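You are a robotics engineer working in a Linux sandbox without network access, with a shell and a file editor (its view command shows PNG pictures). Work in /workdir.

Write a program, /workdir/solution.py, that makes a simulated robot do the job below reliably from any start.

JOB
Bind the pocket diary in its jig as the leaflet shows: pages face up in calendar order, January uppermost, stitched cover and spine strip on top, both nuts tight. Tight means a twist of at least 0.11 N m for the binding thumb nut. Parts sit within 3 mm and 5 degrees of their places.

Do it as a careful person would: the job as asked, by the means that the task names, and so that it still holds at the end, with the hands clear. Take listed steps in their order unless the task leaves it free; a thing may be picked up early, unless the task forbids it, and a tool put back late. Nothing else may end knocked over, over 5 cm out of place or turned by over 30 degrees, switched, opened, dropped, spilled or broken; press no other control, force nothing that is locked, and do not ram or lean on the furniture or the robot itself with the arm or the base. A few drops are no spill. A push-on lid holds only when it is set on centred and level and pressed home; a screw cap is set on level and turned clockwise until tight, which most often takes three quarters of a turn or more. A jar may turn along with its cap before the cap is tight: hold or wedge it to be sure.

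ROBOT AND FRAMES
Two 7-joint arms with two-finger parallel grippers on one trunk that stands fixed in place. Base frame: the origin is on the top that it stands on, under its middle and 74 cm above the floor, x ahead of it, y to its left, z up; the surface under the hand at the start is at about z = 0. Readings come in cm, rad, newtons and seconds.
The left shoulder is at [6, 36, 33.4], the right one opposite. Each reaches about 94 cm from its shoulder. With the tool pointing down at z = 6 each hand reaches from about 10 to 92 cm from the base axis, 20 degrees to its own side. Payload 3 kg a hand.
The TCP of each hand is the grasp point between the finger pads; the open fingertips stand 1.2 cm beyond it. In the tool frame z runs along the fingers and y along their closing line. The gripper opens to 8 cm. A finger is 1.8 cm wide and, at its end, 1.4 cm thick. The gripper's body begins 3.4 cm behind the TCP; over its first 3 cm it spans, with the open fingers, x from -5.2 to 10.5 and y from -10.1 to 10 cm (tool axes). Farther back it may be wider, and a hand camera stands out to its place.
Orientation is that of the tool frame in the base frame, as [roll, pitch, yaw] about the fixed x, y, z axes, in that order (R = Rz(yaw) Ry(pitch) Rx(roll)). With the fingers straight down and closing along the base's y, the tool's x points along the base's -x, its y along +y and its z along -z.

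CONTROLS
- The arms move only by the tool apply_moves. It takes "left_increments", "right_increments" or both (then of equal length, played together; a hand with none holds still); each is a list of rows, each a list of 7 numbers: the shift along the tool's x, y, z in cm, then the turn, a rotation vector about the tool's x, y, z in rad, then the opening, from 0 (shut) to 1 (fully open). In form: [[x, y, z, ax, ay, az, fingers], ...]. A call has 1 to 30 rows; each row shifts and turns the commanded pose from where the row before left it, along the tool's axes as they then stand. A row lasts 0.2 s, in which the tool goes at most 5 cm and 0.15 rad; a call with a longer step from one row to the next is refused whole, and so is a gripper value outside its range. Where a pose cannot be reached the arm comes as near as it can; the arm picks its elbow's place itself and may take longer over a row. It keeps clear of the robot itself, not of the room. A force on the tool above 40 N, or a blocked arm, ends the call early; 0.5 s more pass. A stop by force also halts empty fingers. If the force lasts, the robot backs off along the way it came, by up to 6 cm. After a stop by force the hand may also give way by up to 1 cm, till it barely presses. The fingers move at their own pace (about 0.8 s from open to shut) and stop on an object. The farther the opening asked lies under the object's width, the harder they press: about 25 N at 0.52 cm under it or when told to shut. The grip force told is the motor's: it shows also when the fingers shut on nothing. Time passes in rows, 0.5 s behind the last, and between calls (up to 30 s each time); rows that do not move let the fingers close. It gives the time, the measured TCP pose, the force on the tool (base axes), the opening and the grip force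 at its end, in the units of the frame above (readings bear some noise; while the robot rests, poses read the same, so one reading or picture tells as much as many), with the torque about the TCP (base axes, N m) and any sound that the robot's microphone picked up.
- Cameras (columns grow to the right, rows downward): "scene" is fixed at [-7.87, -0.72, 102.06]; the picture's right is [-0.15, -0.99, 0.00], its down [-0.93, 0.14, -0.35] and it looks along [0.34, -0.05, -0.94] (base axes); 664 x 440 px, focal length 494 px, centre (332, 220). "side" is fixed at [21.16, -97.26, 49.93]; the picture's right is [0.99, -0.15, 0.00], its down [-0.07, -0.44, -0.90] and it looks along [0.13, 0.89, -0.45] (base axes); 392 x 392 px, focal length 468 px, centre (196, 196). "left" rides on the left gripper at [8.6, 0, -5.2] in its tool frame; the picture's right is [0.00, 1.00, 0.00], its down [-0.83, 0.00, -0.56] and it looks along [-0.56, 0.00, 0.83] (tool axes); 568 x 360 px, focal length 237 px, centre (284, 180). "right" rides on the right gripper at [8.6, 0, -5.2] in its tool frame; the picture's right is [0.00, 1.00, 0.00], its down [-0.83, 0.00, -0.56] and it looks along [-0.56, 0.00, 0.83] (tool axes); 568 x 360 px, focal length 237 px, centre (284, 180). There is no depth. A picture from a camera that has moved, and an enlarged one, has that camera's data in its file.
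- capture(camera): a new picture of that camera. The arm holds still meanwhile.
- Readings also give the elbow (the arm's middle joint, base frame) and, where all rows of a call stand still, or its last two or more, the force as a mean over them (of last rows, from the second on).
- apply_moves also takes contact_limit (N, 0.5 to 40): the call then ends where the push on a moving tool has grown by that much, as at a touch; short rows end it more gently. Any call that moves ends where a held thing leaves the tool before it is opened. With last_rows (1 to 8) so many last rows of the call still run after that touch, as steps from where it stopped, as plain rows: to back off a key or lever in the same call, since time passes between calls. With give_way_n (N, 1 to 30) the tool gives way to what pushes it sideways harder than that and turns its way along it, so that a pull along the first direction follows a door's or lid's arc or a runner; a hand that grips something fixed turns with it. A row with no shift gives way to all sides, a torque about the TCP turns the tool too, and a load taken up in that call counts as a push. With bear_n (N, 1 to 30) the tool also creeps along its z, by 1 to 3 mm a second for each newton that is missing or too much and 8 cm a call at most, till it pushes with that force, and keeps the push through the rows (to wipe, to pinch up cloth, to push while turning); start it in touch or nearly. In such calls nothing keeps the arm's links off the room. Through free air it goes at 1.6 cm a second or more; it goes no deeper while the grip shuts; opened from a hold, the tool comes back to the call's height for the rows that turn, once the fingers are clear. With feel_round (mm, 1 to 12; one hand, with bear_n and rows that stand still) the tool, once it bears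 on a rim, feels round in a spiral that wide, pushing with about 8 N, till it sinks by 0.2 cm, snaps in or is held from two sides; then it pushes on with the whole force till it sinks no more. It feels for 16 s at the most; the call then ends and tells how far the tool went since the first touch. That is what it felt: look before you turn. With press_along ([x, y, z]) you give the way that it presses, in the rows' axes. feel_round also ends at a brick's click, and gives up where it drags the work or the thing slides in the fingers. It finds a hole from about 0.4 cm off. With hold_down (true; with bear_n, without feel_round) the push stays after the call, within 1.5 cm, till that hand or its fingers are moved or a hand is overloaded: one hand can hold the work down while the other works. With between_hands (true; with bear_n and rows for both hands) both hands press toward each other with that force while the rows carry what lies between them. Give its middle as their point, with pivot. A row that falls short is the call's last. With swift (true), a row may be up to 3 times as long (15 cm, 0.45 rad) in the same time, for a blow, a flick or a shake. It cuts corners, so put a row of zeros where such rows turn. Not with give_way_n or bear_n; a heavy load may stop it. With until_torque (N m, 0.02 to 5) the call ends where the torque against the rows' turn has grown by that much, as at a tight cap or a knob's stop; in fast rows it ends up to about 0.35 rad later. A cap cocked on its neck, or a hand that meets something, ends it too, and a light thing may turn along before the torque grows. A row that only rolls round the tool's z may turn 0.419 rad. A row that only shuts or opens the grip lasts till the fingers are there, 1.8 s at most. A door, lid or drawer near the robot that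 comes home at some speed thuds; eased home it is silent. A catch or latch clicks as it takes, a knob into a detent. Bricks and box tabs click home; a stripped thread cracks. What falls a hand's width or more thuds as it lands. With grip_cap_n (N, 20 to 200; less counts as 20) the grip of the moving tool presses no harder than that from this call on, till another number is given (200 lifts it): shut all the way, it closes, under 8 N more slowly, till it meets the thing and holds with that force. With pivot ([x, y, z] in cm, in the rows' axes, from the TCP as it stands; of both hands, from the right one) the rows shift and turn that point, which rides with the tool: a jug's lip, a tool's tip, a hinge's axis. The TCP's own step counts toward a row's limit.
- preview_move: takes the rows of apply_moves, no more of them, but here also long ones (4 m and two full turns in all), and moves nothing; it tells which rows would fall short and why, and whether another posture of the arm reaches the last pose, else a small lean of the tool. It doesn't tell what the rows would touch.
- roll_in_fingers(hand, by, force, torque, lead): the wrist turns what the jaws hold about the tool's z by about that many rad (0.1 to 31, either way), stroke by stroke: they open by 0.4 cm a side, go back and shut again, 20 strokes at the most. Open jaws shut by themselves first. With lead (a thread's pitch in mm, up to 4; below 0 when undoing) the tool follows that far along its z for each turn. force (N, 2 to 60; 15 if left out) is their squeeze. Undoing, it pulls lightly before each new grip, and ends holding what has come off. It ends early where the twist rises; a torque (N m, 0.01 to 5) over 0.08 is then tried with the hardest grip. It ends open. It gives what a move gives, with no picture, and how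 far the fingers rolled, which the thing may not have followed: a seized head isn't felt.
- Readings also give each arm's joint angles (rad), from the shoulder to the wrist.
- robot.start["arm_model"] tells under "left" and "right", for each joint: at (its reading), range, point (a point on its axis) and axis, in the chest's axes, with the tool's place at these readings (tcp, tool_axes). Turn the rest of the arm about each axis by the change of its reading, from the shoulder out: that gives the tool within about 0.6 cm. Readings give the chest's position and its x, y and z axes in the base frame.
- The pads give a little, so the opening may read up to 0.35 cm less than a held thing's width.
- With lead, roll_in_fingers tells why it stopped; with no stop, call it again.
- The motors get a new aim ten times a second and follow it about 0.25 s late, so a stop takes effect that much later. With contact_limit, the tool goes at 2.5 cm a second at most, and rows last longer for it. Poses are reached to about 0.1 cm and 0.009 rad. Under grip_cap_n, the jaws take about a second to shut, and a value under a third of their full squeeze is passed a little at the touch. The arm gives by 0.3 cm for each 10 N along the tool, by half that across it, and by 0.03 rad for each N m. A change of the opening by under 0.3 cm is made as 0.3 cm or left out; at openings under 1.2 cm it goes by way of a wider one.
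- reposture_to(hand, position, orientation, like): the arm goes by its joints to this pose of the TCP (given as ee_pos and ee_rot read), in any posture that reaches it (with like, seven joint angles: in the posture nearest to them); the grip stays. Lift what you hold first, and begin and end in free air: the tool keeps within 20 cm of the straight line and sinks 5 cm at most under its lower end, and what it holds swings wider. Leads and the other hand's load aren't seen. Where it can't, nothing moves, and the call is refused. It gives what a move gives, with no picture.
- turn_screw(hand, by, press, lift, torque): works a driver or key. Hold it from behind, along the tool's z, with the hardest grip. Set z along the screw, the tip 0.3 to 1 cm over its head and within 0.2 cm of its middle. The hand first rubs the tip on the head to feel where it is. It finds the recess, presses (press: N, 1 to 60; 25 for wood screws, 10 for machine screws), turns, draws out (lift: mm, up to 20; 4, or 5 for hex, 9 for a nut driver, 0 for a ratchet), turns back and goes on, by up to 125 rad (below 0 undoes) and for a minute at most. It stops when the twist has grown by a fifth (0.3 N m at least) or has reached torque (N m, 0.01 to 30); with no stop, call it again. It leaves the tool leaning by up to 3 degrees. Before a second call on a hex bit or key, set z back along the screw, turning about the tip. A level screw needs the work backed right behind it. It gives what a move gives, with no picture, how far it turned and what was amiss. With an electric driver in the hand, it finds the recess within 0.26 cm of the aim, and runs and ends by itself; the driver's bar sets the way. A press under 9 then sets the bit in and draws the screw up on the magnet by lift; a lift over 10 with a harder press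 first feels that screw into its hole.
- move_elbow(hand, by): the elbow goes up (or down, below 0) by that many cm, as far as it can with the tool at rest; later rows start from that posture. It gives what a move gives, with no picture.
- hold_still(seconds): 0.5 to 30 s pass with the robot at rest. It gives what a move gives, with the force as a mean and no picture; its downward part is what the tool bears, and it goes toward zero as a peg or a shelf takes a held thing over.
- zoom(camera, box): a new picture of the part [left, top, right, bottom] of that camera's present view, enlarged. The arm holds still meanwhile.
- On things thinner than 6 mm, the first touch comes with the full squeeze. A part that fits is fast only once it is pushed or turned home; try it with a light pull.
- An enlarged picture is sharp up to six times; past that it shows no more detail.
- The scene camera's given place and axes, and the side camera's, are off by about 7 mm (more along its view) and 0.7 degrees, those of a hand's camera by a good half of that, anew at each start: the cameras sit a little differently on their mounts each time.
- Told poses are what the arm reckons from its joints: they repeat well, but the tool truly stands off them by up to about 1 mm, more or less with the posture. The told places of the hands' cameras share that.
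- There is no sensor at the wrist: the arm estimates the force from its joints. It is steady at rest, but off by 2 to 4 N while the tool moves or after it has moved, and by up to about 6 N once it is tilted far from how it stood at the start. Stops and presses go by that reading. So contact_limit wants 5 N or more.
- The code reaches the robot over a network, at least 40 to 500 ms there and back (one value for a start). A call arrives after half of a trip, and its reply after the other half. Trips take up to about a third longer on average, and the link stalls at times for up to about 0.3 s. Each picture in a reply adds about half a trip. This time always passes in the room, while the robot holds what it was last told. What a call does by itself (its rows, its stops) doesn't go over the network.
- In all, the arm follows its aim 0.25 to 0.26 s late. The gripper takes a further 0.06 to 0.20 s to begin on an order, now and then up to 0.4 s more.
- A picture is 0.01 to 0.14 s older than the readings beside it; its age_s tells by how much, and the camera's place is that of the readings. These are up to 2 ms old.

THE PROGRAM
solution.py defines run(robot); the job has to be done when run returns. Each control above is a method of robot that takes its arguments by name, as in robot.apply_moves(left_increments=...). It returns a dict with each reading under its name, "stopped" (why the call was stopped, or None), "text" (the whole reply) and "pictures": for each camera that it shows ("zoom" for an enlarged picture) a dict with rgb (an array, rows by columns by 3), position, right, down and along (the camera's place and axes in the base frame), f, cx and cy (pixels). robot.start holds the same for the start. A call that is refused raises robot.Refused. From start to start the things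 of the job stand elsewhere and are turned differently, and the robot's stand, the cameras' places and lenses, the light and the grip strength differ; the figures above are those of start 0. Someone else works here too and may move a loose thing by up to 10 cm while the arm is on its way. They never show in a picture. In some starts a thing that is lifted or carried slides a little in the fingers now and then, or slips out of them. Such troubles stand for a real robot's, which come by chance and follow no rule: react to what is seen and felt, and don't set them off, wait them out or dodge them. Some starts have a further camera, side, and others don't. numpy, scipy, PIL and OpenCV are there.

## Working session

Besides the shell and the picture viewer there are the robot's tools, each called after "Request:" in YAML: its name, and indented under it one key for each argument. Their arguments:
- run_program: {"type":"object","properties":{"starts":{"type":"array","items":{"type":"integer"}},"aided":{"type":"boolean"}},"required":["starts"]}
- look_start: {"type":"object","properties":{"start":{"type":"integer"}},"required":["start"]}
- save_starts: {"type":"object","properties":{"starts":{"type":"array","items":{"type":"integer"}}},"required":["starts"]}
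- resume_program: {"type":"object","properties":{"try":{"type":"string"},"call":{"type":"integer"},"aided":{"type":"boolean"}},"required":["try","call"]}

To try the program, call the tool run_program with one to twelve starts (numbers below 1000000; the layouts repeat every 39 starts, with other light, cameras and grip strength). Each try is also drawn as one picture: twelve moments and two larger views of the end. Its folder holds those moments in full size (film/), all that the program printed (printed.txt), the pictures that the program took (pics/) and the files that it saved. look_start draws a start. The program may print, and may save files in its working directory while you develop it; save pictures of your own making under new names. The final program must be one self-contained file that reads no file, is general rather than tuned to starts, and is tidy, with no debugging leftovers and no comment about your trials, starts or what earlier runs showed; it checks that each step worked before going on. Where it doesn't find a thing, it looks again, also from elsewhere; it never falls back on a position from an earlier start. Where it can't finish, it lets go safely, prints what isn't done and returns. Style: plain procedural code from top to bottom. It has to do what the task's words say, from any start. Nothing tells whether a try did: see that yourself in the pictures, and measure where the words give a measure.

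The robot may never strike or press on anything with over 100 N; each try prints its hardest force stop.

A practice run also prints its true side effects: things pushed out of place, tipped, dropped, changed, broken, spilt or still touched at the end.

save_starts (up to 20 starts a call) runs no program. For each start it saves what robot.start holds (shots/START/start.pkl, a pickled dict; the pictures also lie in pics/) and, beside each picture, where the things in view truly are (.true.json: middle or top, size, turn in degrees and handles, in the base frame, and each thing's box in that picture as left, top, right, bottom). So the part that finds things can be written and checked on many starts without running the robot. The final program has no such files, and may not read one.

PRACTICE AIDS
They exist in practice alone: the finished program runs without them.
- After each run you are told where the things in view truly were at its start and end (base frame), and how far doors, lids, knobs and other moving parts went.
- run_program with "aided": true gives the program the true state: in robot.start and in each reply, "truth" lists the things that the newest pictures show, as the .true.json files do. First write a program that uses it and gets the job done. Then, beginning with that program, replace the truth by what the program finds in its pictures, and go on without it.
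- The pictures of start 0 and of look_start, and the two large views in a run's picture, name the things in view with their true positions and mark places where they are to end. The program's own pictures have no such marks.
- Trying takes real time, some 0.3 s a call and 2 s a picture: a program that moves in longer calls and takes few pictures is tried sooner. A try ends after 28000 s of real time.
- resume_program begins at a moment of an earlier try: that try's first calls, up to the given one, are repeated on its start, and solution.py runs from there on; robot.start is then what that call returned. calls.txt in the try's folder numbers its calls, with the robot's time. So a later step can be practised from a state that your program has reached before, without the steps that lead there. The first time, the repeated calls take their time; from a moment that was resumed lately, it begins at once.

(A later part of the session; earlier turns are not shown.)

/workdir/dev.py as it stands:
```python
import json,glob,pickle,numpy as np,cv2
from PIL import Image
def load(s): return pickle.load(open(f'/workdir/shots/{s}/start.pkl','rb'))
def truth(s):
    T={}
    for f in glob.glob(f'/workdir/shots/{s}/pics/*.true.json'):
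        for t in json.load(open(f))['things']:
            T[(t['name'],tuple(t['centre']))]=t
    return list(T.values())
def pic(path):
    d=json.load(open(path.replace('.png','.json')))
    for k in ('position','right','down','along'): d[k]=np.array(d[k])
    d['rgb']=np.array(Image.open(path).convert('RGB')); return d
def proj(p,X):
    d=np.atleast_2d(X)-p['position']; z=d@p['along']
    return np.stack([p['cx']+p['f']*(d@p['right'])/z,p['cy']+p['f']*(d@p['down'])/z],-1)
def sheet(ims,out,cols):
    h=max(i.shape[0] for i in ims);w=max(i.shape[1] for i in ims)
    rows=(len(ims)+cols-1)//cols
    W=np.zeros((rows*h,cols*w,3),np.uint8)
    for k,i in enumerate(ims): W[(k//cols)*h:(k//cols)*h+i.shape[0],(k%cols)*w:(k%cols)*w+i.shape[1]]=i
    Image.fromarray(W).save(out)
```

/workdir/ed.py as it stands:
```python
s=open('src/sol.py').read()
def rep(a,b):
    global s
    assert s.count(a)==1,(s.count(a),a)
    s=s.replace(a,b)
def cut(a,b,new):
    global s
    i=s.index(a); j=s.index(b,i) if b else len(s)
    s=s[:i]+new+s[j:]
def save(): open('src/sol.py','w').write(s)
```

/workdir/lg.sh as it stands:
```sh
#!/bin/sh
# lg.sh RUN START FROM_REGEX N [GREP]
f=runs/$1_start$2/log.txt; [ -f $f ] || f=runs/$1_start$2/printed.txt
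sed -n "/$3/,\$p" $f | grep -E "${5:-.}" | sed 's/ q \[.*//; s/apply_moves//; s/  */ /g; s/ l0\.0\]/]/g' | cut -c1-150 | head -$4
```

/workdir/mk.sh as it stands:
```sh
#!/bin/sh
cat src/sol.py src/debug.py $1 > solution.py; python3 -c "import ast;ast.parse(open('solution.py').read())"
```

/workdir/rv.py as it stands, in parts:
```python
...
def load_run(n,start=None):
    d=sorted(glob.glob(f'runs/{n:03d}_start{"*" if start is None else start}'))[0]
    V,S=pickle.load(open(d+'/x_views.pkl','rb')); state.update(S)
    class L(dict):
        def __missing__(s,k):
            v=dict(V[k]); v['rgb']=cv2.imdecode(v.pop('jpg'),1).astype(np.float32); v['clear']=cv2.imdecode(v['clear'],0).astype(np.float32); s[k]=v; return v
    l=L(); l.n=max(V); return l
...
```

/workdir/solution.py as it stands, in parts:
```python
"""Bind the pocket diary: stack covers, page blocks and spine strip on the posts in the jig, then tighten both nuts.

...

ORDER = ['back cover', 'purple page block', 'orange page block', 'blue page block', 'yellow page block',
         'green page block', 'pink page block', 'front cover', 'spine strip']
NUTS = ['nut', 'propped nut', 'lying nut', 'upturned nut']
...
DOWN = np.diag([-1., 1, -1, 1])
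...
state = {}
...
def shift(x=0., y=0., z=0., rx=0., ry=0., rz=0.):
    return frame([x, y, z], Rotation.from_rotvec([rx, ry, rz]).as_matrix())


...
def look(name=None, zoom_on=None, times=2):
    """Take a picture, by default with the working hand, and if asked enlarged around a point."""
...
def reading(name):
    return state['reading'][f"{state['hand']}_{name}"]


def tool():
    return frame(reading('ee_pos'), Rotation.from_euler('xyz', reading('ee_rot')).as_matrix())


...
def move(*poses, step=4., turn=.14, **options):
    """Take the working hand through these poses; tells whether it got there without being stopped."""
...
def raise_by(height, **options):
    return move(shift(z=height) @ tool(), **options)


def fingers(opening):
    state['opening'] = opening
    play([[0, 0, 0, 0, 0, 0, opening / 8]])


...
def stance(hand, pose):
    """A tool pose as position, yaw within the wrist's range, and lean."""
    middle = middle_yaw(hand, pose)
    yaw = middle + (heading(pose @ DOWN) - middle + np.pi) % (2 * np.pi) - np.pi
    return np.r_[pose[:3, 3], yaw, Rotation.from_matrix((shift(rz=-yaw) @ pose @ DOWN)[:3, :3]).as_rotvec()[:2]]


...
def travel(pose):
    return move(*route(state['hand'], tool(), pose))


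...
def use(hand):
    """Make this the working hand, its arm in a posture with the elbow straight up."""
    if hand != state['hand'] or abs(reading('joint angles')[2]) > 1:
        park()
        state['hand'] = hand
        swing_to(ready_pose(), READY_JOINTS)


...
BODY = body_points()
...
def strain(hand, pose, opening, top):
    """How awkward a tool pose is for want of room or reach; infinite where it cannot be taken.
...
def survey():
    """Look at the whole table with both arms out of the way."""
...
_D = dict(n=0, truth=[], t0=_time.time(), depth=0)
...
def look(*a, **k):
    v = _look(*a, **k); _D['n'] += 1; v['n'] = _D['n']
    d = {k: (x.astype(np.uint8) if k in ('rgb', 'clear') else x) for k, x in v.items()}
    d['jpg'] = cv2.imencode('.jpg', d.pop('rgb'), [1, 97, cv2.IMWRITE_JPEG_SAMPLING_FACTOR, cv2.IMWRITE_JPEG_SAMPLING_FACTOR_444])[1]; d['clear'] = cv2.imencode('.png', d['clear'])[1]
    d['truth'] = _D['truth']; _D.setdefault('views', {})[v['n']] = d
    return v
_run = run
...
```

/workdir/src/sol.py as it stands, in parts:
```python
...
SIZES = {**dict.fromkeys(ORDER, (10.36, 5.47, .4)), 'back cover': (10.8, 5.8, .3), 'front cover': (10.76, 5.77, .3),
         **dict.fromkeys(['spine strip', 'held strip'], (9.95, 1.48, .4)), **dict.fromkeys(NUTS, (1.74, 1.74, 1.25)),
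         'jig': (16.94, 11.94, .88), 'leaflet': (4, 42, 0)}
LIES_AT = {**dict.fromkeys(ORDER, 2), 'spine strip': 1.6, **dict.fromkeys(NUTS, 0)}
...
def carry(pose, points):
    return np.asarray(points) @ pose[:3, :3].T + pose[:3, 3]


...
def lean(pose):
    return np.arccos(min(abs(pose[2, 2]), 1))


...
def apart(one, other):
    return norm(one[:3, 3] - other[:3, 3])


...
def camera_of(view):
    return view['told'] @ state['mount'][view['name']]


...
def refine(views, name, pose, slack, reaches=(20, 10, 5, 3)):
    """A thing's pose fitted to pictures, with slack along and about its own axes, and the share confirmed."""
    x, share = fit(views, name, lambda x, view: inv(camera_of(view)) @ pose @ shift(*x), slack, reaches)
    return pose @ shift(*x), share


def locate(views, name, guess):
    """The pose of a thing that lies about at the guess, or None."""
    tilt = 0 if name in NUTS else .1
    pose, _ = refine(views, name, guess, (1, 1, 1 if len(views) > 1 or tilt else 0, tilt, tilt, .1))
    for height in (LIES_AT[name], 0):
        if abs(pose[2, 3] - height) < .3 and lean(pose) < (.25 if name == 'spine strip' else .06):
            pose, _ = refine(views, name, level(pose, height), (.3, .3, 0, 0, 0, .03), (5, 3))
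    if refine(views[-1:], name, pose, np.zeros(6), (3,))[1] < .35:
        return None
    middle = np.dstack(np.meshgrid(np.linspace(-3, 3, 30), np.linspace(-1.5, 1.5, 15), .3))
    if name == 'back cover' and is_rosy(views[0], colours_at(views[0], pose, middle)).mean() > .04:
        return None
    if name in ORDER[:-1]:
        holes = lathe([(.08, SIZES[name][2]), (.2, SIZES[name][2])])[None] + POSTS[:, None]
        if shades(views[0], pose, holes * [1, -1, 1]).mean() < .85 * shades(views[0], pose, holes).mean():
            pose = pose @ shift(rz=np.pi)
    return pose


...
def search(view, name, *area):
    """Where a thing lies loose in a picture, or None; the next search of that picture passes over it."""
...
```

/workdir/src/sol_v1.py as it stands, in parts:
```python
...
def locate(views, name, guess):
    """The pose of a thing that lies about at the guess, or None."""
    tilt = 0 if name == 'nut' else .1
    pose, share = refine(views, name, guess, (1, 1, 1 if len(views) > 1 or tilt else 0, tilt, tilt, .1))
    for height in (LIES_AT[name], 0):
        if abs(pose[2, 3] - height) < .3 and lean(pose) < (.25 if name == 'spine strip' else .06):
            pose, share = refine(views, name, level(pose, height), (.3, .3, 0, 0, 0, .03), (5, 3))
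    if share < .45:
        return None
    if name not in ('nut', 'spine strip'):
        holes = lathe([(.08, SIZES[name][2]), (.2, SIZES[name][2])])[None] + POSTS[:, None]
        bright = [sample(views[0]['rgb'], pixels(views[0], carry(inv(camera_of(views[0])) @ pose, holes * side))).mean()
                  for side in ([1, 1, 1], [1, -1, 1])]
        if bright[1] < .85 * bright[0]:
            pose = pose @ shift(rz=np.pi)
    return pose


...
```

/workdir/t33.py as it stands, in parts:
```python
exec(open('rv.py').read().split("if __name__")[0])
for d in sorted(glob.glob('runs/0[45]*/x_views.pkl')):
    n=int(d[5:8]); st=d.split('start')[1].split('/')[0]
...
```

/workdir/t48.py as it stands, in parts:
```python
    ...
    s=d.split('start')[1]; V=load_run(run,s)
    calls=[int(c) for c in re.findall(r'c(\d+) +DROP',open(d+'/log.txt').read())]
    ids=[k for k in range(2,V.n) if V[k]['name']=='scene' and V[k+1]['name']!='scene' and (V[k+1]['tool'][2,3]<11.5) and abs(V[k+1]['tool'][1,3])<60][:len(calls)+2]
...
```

View /workdir/view/a.png

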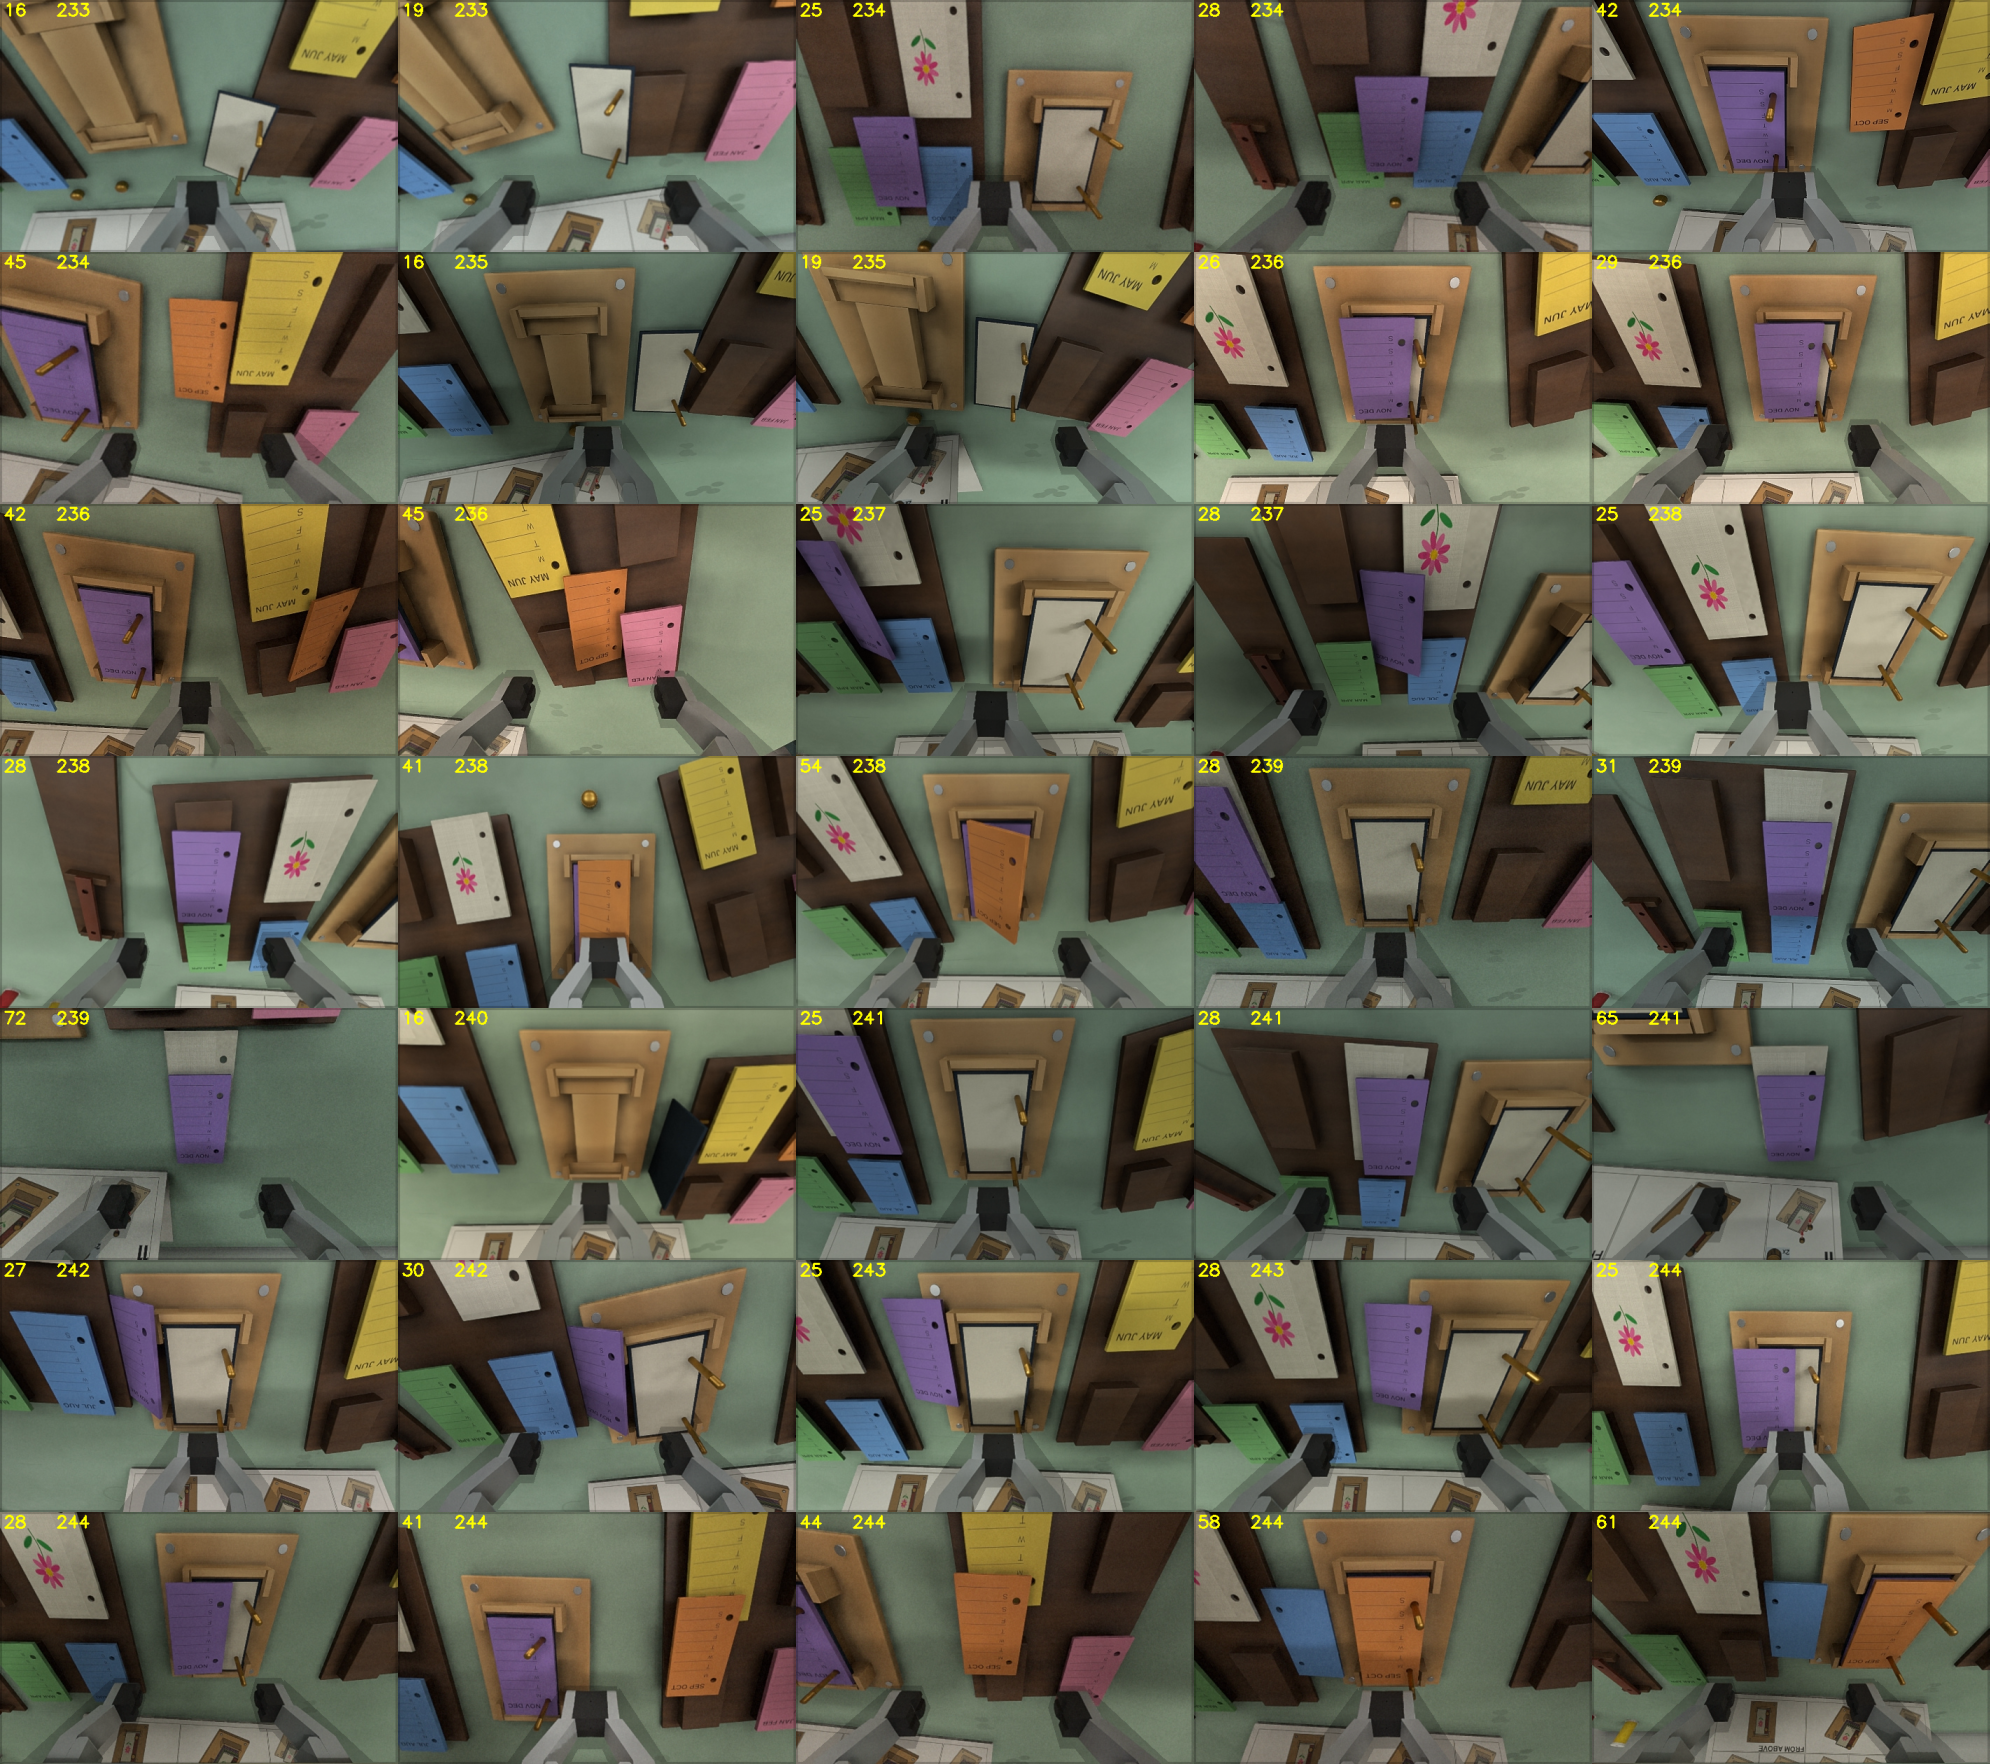

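```bash
cd /workdir && cat > exp/resume.py <<'EOF'


# ---- development: restore the state of an earlier try
import json as _json
def restore(robot, S, hand, opening=0):
    state.update(robot=robot, reading=robot.start, hand=hand, load=None, opening=opening, top=S['top'], seat=np.array(S['seat']), wide={},
                 mat={k: np.array(v) for k, v in S['mat'].items()}, mount={k: np.array(v) for k, v in S['mount'].items()},
                 jig=np.array(S['jig']), leaflet=np.array(S['leaflet']))
def P(x, y, z, yaw=0): return shift(x, y, z, rz=np.radians(yaw))
def tell(name):
    t = [t for t in _D['truth'] if name in t['name']]
    print('TRUE', name, *([t[0]['centre'], t[0]['foot_top_z'], 'yaw', t[0]['yaw'] + 90, 'tilt', t[0]['tilt']] if t else []))
EOF
cat > mkr.py <<'EOF'
# mkr.py RUN START NTH_DROP BODY : builds solution.py for a resume after that drop, prints the call
import sys,re,pickle,numpy as np,subprocess
run,start,n,body=sys.argv[1:5]
d=f'runs/{run}_start{start}'
L=open(d+'/log.txt').read()
S=pickle.load(open(d+'/x_views.pkl','rb'))[1]
drops=list(re.finditer(r'c(\d+) +DROP (.*?) \[',L))
m=drops[int(n)]; name=m.group(2)
hand=re.findall(r' grip (left|right)',L[:m.start()])[-1]
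ORDER = ['back cover', 'purple page block', 'orange page block', 'blue page block', 'yellow page block','green page block', 'pink page block', 'front cover', 'spine strip']
k=ORDER.index(name); S['top']=2.6+(0 if k==0 else .3+.4*(k-1))
def J(v): return {a:J(b) for a,b in v.items()} if isinstance(v,dict) else np.asarray(v).tolist()
open('exp/_r.py','w').write(open('exp/resume.py').read()+f"\nNAME={name!r}\ndef _run(robot):\n    restore(robot,{J(S)!r},{hand!r})\n    body()\n"+open(body).read())
subprocess.run(['./mk.sh','exp/_r.py']); print(d,'call',m.group(1),name,hand)
EOF
cat > exp/d1.py <<'EOF'
def body():
    survey(); tell(NAME)
    use('left')
    pose = P(30.0, -1.75, 1.0)
    fingers(0)
    best = min(((strain('left', pose @ shift(z=1.3, rz=yaw) @ DOWN, 0, state['top']) + .1 * abs(stance('left', pose @ shift(rz=yaw) @ DOWN)[3]), yaw) for yaw in np.radians(range(0, 360, 30))))
    print(best)
    at = pose @ shift(z=1.5, rz=best[1]) @ DOWN
    travel(shift(z=7) @ at); move(shift(z=1.2) @ at)
    move(shift(z=-2) @ at, step=.2, contact_limit=5)
    print(tool()[:3, 3])
    for k in range(4):
        move(shift(x=4) @ tool(), step=.5, bear_n=6)
        print(tool()[:3, 3], reading('force'), state['reading']['text'][:100]); look(); look('scene'); tell(NAME)
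    raise_by(8); look(); tell(NAME)
EOF
python3 mkr.py 060 243 0 exp/d1.py
```

```text
runs/060_start243 call 81 purple page block left
```

Request:
resume_program:
  try: "060_start243"
  call: 81
  aided: true

```text
start 243: the program ran to its end; ended at 158 s after 9 calls; force stops 1, the hardest at 40 N; side effects: hw pages purple is still touched; picture: runs/061_start243/film.png
truly, at the start (base frame, cm): back cover middle [37.1, 17.1, 4.1], turned -88.0 degrees; purple page block middle [25.5, -19.2, 2.2], turned -89.0 degrees; orange page block middle [22.9, 25.6, 2.2], turned -88.0 degrees; blue page block middle [39.2, -10.0, 2.2], turned -89.0 degrees; yellow page block middle [23.3, 16.6, 2.2], turned -88.0 degrees; green page block middle [39.3, -19.0, 2.2], turned -89.0 degrees; pink page block middle [36.7, 26.1, 2.2], turned -88.0 degrees; stitched front cover middle [25.4, -10.2, 2.2], turned -89.0 degrees; spine strip middle [36.6, -28.0, 1.8], turned -90.0 degrees; binding thumb nut middle [37.0, -35.1, 0.6], turned -135.0 degrees; binding thumb nut middle [14.8, -4.3, 0.6], turned 107.0 degrees; leaflet middle [59.5, 3.0, 13.3], turned -93.0 degrees; gathering board middle [32.4, -14.6, 1.0], turned -89.0 degrees
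truly, at the end (base frame, cm): back cover middle [31.6, 5.0, 4.7], turned -90.0 degrees; purple page block middle [30.6, -2.0, 1.2], turned -88.0 degrees; orange page block middle [22.9, 25.6, 2.2], turned -88.0 degrees; blue page block middle [39.2, -10.0, 2.2], turned -89.0 degrees; yellow page block middle [23.3, 16.6, 2.2], turned -88.0 degrees; green page block middle [39.3, -19.0, 2.2], turned -89.0 degrees; pink page block middle [36.7, 26.1, 2.2], turned -88.0 degrees; stitched front cover middle [25.4, -10.2, 2.2], turned -89.0 degrees; spine strip middle [36.6, -28.0, 1.8], turned -90.0 degrees; binding thumb nut middle [37.0, -35.1, 0.6], turned -135.0 degrees; binding thumb nut middle [14.8, -4.3, 0.6], turned 107.0 degrees; gathering board middle [32.4, -14.6, 1.0], turned -89.0 degrees; gathering board middle [30.0, 21.3, 1.0], turned -88.0 degrees; strip rest middle [31.6, -28.0, 0.8], turned -90.0 degrees; leaflet middle [59.5, 3.0, 13.3], turned -93.0 degrees
TRUE purple page block [30.0, -1.8, 1.0] [0.0, 1.9] yaw 1.0 tilt 16
(np.float64(0.05235987755982992), np.float64(0.5235987755982988))
[30.04 -1.69  2.65]
Traceback (most recent call last):
  File "solution.py", line 1166, in run
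    _run(_Robot(robot))
    ~~~~^^^^^^^^^^^^^^^
  File "solution.py", line 1187, in _run
    body()
    ~~~~^^
  File "solution.py", line 1200, in body
    move(shift(x=4) @ tool(), step=.5, bear_n=6)
    ~~~~^^^^^^^^^^^^^^^^^^^^^^^^^^^^^^^^^^^^^^^^
  File "solution.py", line 353, in move
    reply = play(rows[first:first + 30], **options)
  File "solution.py", line 323, in play
    return call('apply_moves', **{f"{state['hand']}_increments": rows}, **options)
  File "solution.py", line 318, in call
    state['reading'] = getattr(state['robot'], control)(**arguments)
                       ~~~~~~~~~~~~~~~~~~~~~~~~~~~~~~~~^^^^^^^^^^^^^
  File "solution.py", line 1127, in f
    if 'bear_n' in a: _p('   bear', round(POST_TIP - out[state['hand'] + '_ee_pos'][2] + state['held'][2, 3], 2), out[state['hand'] + '_ee_pos'], out[state['hand'] + '_force'])
                                                                                         ~~~~~^^^^^^^^
KeyError: 'held'
```

```bash
cd /workdir && cut -c1-250 runs/061_start243/log.txt | tail -8; sed -i "s/if 'bear_n' in a: _p('   bear', round(POST_TIP - out\[state\['hand'\] + '_ee_pos'\]\[2\] + state\['held'\]\[2, 3\], 2)/if 'bear_n' in a: _p('   bear', round(POST_TIP - out[state['hand'] + '_ee_pos'][2] + state.get('held', DOWN)[2, 3], 2)/" src/debug.py; ls runs/061_start243/film; python3 -c "
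from PIL import Image
im=Image.open('runs/061_start243/film.png'); print(im.size); im.crop((0,600,1280,1000)).save('view/a.png')"
```

```text
136s c0  survey
144s c3  = survey v1
150s c5   fingers 0 -> 0.0 24.6 [39.98 35.99 19.99 y-0.0 l0.1] q [-0.14 -0.42  0.16  2.88  0.11  0.67 -0.08]
154s c8     ! apply_moves stopped in row 8 (left hand): touch; the commanded  [30.04, -1.69, 2.65] F [1.9, 0.8, 1.1] w 0.0 q 
157s c9     ! apply_moves stopped in row 4 (left hand): the force on the too  [30.77, -1.67, 2.71] F [0.2, -1.0, 1.2] w 0.0 q 
157s c9  real 124 {'n': 1, 't0': 1798171079, 'depth': 0, 'calls': 9, 'apply_moves': 6, 't_apply_moves': 9, 'reposture_to': 2, 't_reposture_to': 7, 'capture': 1, 't_capture': 1} cpu 1
00_0s.png
01_17s.png
02_29s.png
03_42s.png
04_56s.png
05_66s.png
06_81s.png
07_92s.png
08_116s.png
09_131s.png
10_144s.png
11_158s.png
(1280, 1000)
```

View /workdir/view/a.png

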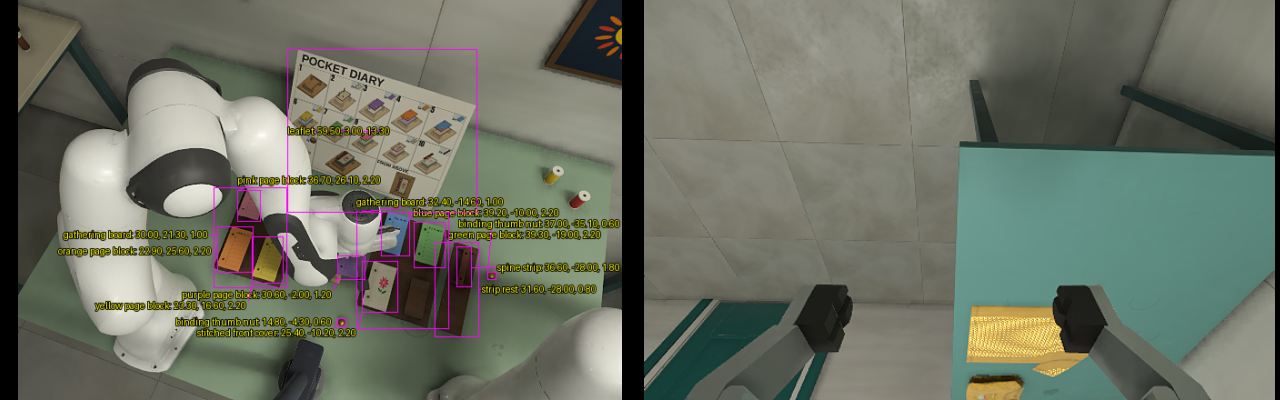

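```bash
cd /workdir && cat > exp/d1.py <<'EOF'
def body():
    survey(); tell(NAME)
    use('left')
    pose = P(30.0, -1.75, 1.0)
    fingers(0)
    best = min(((max(strain('left', pose @ shift(x, z=.6, rz=yaw) @ DOWN, 0, state['top']) for x in range(0, 17, 1)) + .1 * abs(stance('left', pose @ shift(rz=yaw) @ DOWN)[3]), yaw) for yaw in np.radians(range(0, 360, 30))))
    print(best)
    at = pose @ shift(z=1.5, rz=best[1]) @ DOWN
    travel(shift(z=7) @ at); move(shift(z=1.2) @ at)
    move(shift(z=-2) @ at, step=.2, contact_limit=5)
    print(tool()[:3, 3])
    for k in range(4):
        move(shift(x=4) @ tool(), step=.5, bear_n=5)
        print(tool()[:3, 3], reading('force'), state['reading']['stopped']); look(); tell(NAME)
    raise_by(8); look(); tell(NAME)
EOF
python3 mkr.py 060 243 0 exp/d1.py
```

```text
runs/060_start243 call 81 purple page block left
```

Request:
resume_program:
  try: "060_start243"
  call: 81
  aided: true

```text
start 243: the program ran to its end; ended at 165 s after 18 calls; force stops 4, the hardest at 40 N; side effects: none; picture: runs/062_start243/film.png
truly, at the start (base frame, cm): back cover middle [37.1, 17.1, 4.1], turned -88.0 degrees; purple page block middle [25.5, -19.2, 2.2], turned -89.0 degrees; orange page block middle [22.9, 25.6, 2.2], turned -88.0 degrees; blue page block middle [39.2, -10.0, 2.2], turned -89.0 degrees; yellow page block middle [23.3, 16.6, 2.2], turned -88.0 degrees; green page block middle [39.3, -19.0, 2.2], turned -89.0 degrees; pink page block middle [36.7, 26.1, 2.2], turned -88.0 degrees; stitched front cover middle [25.4, -10.2, 2.2], turned -89.0 degrees; spine strip middle [36.6, -28.0, 1.8], turned -90.0 degrees; binding thumb nut middle [37.0, -35.1, 0.6], turned -135.0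 degrees; binding thumb nut middle [14.8, -4.3, 0.6], turned 107.0 degrees; leaflet middle [59.5, 3.0, 13.3], turned -93.0 degrees; gathering board middle [32.4, -14.6, 1.0], turned -89.0 degrees
truly, at the end (base frame, cm): back cover middle [31.6, 5.0, 4.7], turned -90.0 degrees; purple page block middle [32.3, -2.8, 0.8], turned -89.0 degrees; orange page block middle [22.9, 25.6, 2.2], turned -88.0 degrees; blue page block middle [39.2, -10.0, 2.2], turned -89.0 degrees; yellow page block middle [23.3, 16.6, 2.2], turned -88.0 degrees; green page block middle [39.3, -19.0, 2.2], turned -89.0 degrees; pink page block middle [36.7, 26.1, 2.2], turned -88.0 degrees; stitched front cover middle [25.4, -10.2, 2.2], turned -89.0 degrees; spine strip middle [36.6, -28.0, 1.8], turned -90.0 degrees; binding thumb nut middle [37.0, -35.1, 0.6], turned -135.0 degrees; binding thumb nut middle [14.8, -4.3, 0.6], turned 107.0 degrees; gathering board middle [32.4, -14.6, 1.0], turned -89.0 degrees; leaflet middle [59.5, 3.0, 13.3], turned -93.0 degrees; gathering board middle [30.0, 21.3, 1.0], turned -88.0 degrees; strip rest middle [31.6, -28.0, 0.8], turned -90.0 degrees
TRUE purple page block [30.0, -1.8, 1.0] [0.0, 1.9] yaw 1.0 tilt 16
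(np.float64(inf), np.float64(0.0))
[30.15 -1.81  3.02]
[32.14 -1.89  2.71] [-0.3, 0.6, 2.1] stopped in row 7 (left hand): the force on the tool passed its limit at 40 N (the readings are from after the stop); the commanded pose is now the measured one
TRUE purple page block [30.4, -2.5, 1.1] [0.9, 1.4] yaw 1.0 tilt 2
[32.54 -1.89  2.64] [1.1, 2.2, 1.7] stopped in row 3 (left hand): the force on the tool passed its limit at 40 N (the readings are from after the stop); the commanded pose is now the measured one
TRUE purple page block [30.7, -2.6, 1.2] [0.9, 1.4] yaw 0.0 tilt 2
[32.76 -1.93  2.65] [-1.6, 0.4, 0.3] stopped in row 2 (left hand): the force on the tool passed its limit at 40 N (the readings are from after the stop); the commanded pose is now the measured one
TRUE purple page block [31.0, -2.7, 1.1] [0.7, 1.5] yaw 0.0 tilt 4
[34.29 -1.92  2.65] [-0.1, 0.3, 0.6] stopped in row 6 (left hand): the force on the tool passed its limit at 40 N (the readings are from after the stop); the commanded pose is now the measured one
TRUE purple page block [32.3, -2.8, 1.0] [0.6, 1.5] yaw 1.0 tilt 5
TRUE purple page block [32.3, -2.8, 0.8] [0.0, 1.6] yaw 1.0 tilt 12
```

```bash
cd /workdir && ./lg.sh 060 238 'DROP orange' 48; cat > t49.py <<'EOF'
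import re,glob,numpy as np
Z={};W={}
for f in glob.glob('runs/05[589]_start*/log.txt'):
    L=open(f).read()
    for m in re.finditer(r'refine \(v\d+,v\d+\) (.{6}) \(\[\S+ \S+ (\S+) y\S+ l(\S+)\].*? z(\S+) y\S+ l(\d+)\n.*?refine \(v\d+,v',L):
        if m.group(1)[:3] in('nut','lyi','pro'): continue
        Z.setdefault(m.group(1),[]).append((float(m.group(2))-float(m.group(4)),float(m.group(3))))
    for m in re.finditer(r'fingers 0 -> (\S+)',L):
        w=float(m.group(1))
        if w>3: W[round(w,1)]=W.get(round(w,1),0)+1
for k,v in Z.items():
    v=np.array(v); print(k,len(v),np.percentile(v[:,0],[0,10,50,90,100]).round(2),np.percentile(v[:,1],[50,90,100]).round(1))
print(sorted(W.items()))
EOF
python3 t49.py
```

```text
233s c124 DROP orange page block [31.94 4.92 10.27 y-0.4 l27.8] [-0.23 -0.16] [3.3, 7.3] yaw 0.0 tilt 43
233s c125 refine (v42) jig ([31.52 5.15 -0.00 y-0.1],0.99) d [-0.02 0.2 -0. ] 
233s c125 refine (v42) orange ([31.09 5.12 3.29 y-0.2 l0.2],0.62) d [-0.44 -0.05 -0.01] T[31.3, 4.8] z3.3 y0 l43
233s c125 = is_seated False
233s c125 fetch orange page block
233s c125 spot v27 orange None 
233s c125 survey
244s c128 = survey v43
244s c128 spot v43 orange [32.50 5.50 2.00 y0.0] T[31.3, 4.8] z3.3 y0 l43
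244s c128 pick orange page block [32.03 5.45 3.30 y0.0] None
256s c130 grip right [0. 0.] (0, True) previews 15
261s c132 spot v44 orange [32.00 5.50 3.30 y-6.0] T[31.3, 4.8] z3.3 y0 l43
261s c132 refine (v44) orange ([32.32 5.39 1.81 y-0.2 l0.8],0.67) d [ 0.33 -0.08 -1.49] T[31.3, 4.8] z3.3 y0 l43
261s c132 refine (v44) orange ([32.29 5.41 2.00 y-0.5],0.67) d [-0.03 0.02 -0. ] T[31.3, 4.8] z3.3 y0 l43
261s c132 share 0.66
265s c134 refine (v44,v45) orange ([32.38 5.33 2.11 y-0.1 l1.9],0.45) d [ 0.09 -0.08 0.11] T[31.3, 4.8] z3.3 y0 l43
265s c134 refine (v44,v45) orange ([32.34 5.33 2.00 y0.3],0.40) d [-0.03 -0.01 0. ] T[31.3, 4.8] z3.3 y0 l43
265s c134 share 0.28
267s c135 fingers 7.57 -> 7.58 0.1 [32.31 5.40 5.75 y-0.2 l0.2]
268s c137 grip right [ 0. -12.] (0, True) previews 16
275s c139 spot v46 orange [33.50 5.75 2.00 y0.0] T[31.3, 4.8] z3.3 y0 l43
275s c139 refine (v46) orange ([33.19 5.50 2.83 y-0.3 l1.5],0.53) d [-0.31 -0.25 0.83] T[31.3, 4.8] z3.3 y0 l43
275s c139 share 0.53
279s c141 refine (v46,v47) orange ([33.16 5.51 2.84 y-0.3 l0.3],0.39) d [-0.03 0.01 0.01] T[31.3, 4.8] z3.3 y0 l43
279s c141 share 0.25
280s c142 fingers 7.57 -> 7.58 0.0 [32.46 5.42 6.54 y-0.3 l12.4]
282s c144 grip right [0. 0.] (-1.5, True) previews 17
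288s c146 spot v48 orange [32.25 5.75 2.83 y0.0] T[31.3, 4.8] z3.3 y0 l43
288s c146 refine (v48) orange ([32.38 5.47 2.31 y-0.3 l0.4],0.64) d [ 0.13 -0.28 -0.52] T[31.3, 4.8] z3.3 y0 l43
288s c146 share 0.64
292s c148 refine (v48,v49) orange ([32.24 5.56 2.99 y1.7 l7.1],0.36) d [-0.13 0.1 0.68] T[31.3, 4.8] z3.3 y0 l43
292s c148 share 0.32
294s c149 fingers 7.57 -> 7.58 0.1 [30.82 5.46 6.04 y-0.2 l0.4]
295s c151 grip right [ 0. -20.] (0, True) previews 18
301s c153 spot v50 orange [34.75 5.75 2.31 y0.0] T[31.3, 4.8] z3.3 y0 l43
301s c153 refine (v50) orange ([34.21 5.62 3.13 y-0.2 l1.4],0.44) d [-0.54 -0.13 0.82] T[31.3, 4.8] z3.3 y0 l43
301s c153 share 0.44
301s c154 grip right [ 0. -12.] (-1.5, True) previews 19
308s c156 spot v51 orange [32.25 5.75 3.13 y0.0] T[31.3, 4.8] z3.3 y0 l43
308s c156 refine (v51) orange ([32.99 5.33 2.06 y-0.2 l1.3],0.55) d [ 0.74 -0.42 -1.07] T[31.3, 4.8] z3.3 y0 l43
308s c156 refine (v51) orange ([33.01 5.34 2.00 y-0.2],0.57) d [0.03 0. 0. ] T[31.3, 4.8] z3.3 y0 l43
308s c156 share 0.57
313s c158 refine (v51,v52) orange ([33.02 5.30 2.29 y-0.1 l3.6],0.37) d [ 0.01 -0.03 0.29] T[31.3, 4.8] z3.3 y0 l43
313s c158 share 0.28
314s c159 fingers 7.57 -> 7.58 0.1 [30.78 5.34 5.79 y-0.3 l12.1]
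316s c160 = pick None
316s c160 survey
324s c163 = survey v53
back c 35 [-0.12 -0.12 -0.08 -0.05  0.01] [0.4 1.  1.3]
purple 34 [-0.06 -0.04  0.02  0.07  0.11] [0.2 0.3 0.7]
orange 37 [-0.05 -0.01  0.05  0.08  0.14] [0.2 0.5 0.8]
blue p 33 [-0.05 -0.03  0.02  0.05  0.09] [0.3 0.5 0.8]
yellow 33 [-0.04 -0.03  0.03  0.08  0.1 ] [0.2 0.3 0.9]
green  33 [-0.06 -0.03  0.02  0.05  0.09] [0.2 0.5 0.9]
pink p 33 [-0.04 -0.04  0.03  0.06  0.07] [0.2 0.4 0.6]
front  33 [-0.04 -0.03  0.02  0.06  0.08] [0.2 0.3 0.7]
spine  37 [-0.11 -0.05  0.06  0.12  0.17] [1.5 2.  2.5]
upturn 1 [-0.09 -0.09 -0.09 -0.09 -0.09] [0. 0. 0.]
[(5.4, 203), (5.7, 68)]
```

```bash
cd /workdir && cat > t50.py <<'EOF'
import re,glob,sys,time
exec(open('rv.py').read().split("if __name__")[0])
def cases():
    for run,s in [(60,s) for s in range(233,245)]+[(59,229)]:
        L=open(f'runs/{run:03d}_start{s}/log.txt').read(); V=load_run(run,s)
        for m in re.finditer(r'DROP (.*?) \[|held thing left',L):
            name=m.group(1) or 'orange page block'; rest=L[m.end():]
            e=re.search(r'close_on|stack ',rest); rest=rest[:e.start()] if e else rest
            for g in list(re.finditer(r'spot v(\d+) .{6} \[(\S+) (\S+) (\S+) y(\S+) l\S+\] T\[(\S+), (\S+)\] z(\S+) y(\S+) l(\d+)',rest))[:4]:
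                v=V[int(g.group(1))]
                if v['name']=='scene': continue
                t=[t for t in v['truth'] if name in t['name']][0]
                k=v['n']+1
                v2=V[k] if k<=V.n and V[k]['name']==v['name'] and apart(V[k]['tool'],v['tool'])<7 else None
                yield s,name,v,v2,P(*map(float,g.groups()[1:5])),t
def err(name,pose,t):
    if pose is None: return 'None'
    c=carry(pose,[0,0,SIZES[name][2]/2 if name!='back cover' else 2.1])
    return 'd%.2f l%.0f'%(norm(c-t['centre']),np.degrees(lean(pose)))
if __name__=='__main__':
  for s,name,v,v2,guess,t in cases():
    t0=time.time(); p=locate([v],name,guess); dt=time.time()-t0
    sh=refine([v],name,p,np.zeros(6),(3,))[1] if p is not None else 0
    p2=locate([v,v2],name,p) if v2 is not None and p is not None else None
    print(s,name[:6],v['n'],'true l',t['tilt'],'|',err(name,p,t),'%.2f'%sh,'|',err(name,p2,t) if v2 is not None else '','%.1fs'%dt)
EOF
python3 t50.py
```

```text
233 back c 19 true l 21 | d0.15 l19 0.98 | d0.04 l21 0.0s
234 purple 28 true l 0 | d0.07 l1 0.99 | d0.02 l0 0.0s
234 orange 45 true l 8 | d0.12 l7 1.00 | d0.09 l8 0.0s
235 back c 19 true l 6 | d0.19 l5 0.91 | d0.18 l6 0.0s
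236 purple 29 true l 4 | d0.09 l5 0.96 | d0.09 l4 0.0s
236 orange 45 true l 21 | d0.50 l9 0.74 | d0.07 l21 0.0s
237 purple 28 true l 26 | d0.25 l23 0.86 | d0.07 l26 0.0s
238 purple 28 true l 0 | d0.20 l0 1.00 | d0.20 l0 0.0s
238 orange 44 true l 43 | d3.31 l0 0.66 | None 0.0s
238 orange 46 true l 43 | d2.93 l2 0.53 | None 0.0s
238 orange 48 true l 43 | d3.05 l2 0.65 | None 0.0s
239 purple 31 true l 0 | d0.14 l0 0.97 | d0.15 l0 0.0s
239 orange 36 true l 0 | None 0.00 | None 0.0s
240 back c 20 true l 92 | d45.84 l0 0.47 |  0.0s
241 purple 28 true l 0 | d0.06 l0 0.95 | d0.06 l0 0.0s
242 purple 30 true l 42 | d4.12 l5 0.67 |  0.0s
243 purple 28 true l 16 | d0.14 l15 1.00 | d0.06 l16 0.0s
244 purple 28 true l 5 | d0.12 l2 0.95 | d0.09 l5 0.0s
244 orange 44 true l 3 | d0.32 l0 0.76 | d0.32 l0 0.0s
244 blue p 61 true l 175 | d0.16 l4 0.92 | d0.15 l4 0.0s
244 blue p 62 true l 175 | d0.14 l4 0.97 | d0.13 l4 0.0s
244 yellow 79 true l 14 | d0.31 l13 0.93 | d0.34 l14 0.0s
```

```bash
cd /workdir && python3 - <<'EOF'
exec(open('ed.py').read())
rep("""    pose, _ = refine(views, name, guess, (1, 1, 1 if len(views) > 1 or tilt else 0, tilt, tilt, .1))
    for height in (LIES_AT[name], 0):
        if abs(pose[2, 3] - height) < .3 and lean""","""    pose, share = refine(views, name, guess, (1, 1, 1 if len(views) > 1 or tilt else 0, tilt, tilt, .1))
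    if share < .75 and name in state['handled']:
        rolled = [refine(views, name, shift(*ray * up) @ guess @ shift(rx=roll), (1, 1, 1, .2, .2, .1), (40, 20, 10, 5, 3))
                  for ray in [camera_of(views[0])[:3, 3] - guess[:3, 3]] for up in (0, .12) for roll in (-.6, 0, .6)]
        pose, share = max([(pose, share + .1), *rolled], key=lambda fitted: fitted[1])
    for height in (LIES_AT[name], 0):
        if abs(pose[2, 3] - height) < (.2 if name in ORDER[:-1] else .3) and lean""")
save()
EOF
sed -i "s/^def cases():/state['handled']=ORDER\ndef cases():/" t50.py; python3 t50.py
```

```text
233 back c 19 true l 21 | d0.15 l19 0.98 | d0.04 l21 0.0s
234 purple 28 true l 0 | d0.07 l1 0.99 | d0.02 l0 0.0s
234 orange 45 true l 8 | d0.12 l7 1.00 | d0.09 l8 0.0s
235 back c 19 true l 6 | d0.19 l5 0.91 | d0.18 l6 0.0s
236 purple 29 true l 4 | d0.09 l5 0.96 | d0.09 l4 0.0s
236 orange 45 true l 21 | d0.13 l21 0.91 | d0.08 l21 0.1s
237 purple 28 true l 26 | d0.25 l23 0.86 | d0.07 l26 0.0s
238 purple 28 true l 0 | d0.20 l0 1.00 | d0.20 l0 0.0s
238 orange 44 true l 43 | d0.27 l43 0.95 | d0.27 l43 0.1s
238 orange 46 true l 43 | d0.23 l42 1.00 | d0.25 l43 0.1s
238 orange 48 true l 43 | d0.25 l42 0.97 | d0.26 l43 0.1s
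239 purple 31 true l 0 | d0.14 l0 0.97 | d0.15 l0 0.0s
239 orange 36 true l 0 | None 0.00 | None 0.1s
240 back c 20 true l 92 | d45.84 l0 0.47 |  0.1s
241 purple 28 true l 0 | d0.06 l0 0.95 | d0.06 l0 0.0s
242 purple 30 true l 42 | d0.20 l41 0.98 |  0.1s
243 purple 28 true l 16 | d0.14 l15 1.00 | d0.06 l16 0.0s
244 purple 28 true l 5 | d0.12 l2 0.95 | d0.09 l5 0.0s
244 orange 44 true l 3 | d0.05 l3 0.95 | d0.10 l3 0.0s
244 blue p 61 true l 175 | d0.16 l4 0.92 | d0.15 l4 0.0s
244 blue p 62 true l 175 | d0.14 l4 0.97 | d0.13 l4 0.0s
244 yellow 79 true l 14 | d0.31 l13 0.93 | d0.34 l14 0.0s
```

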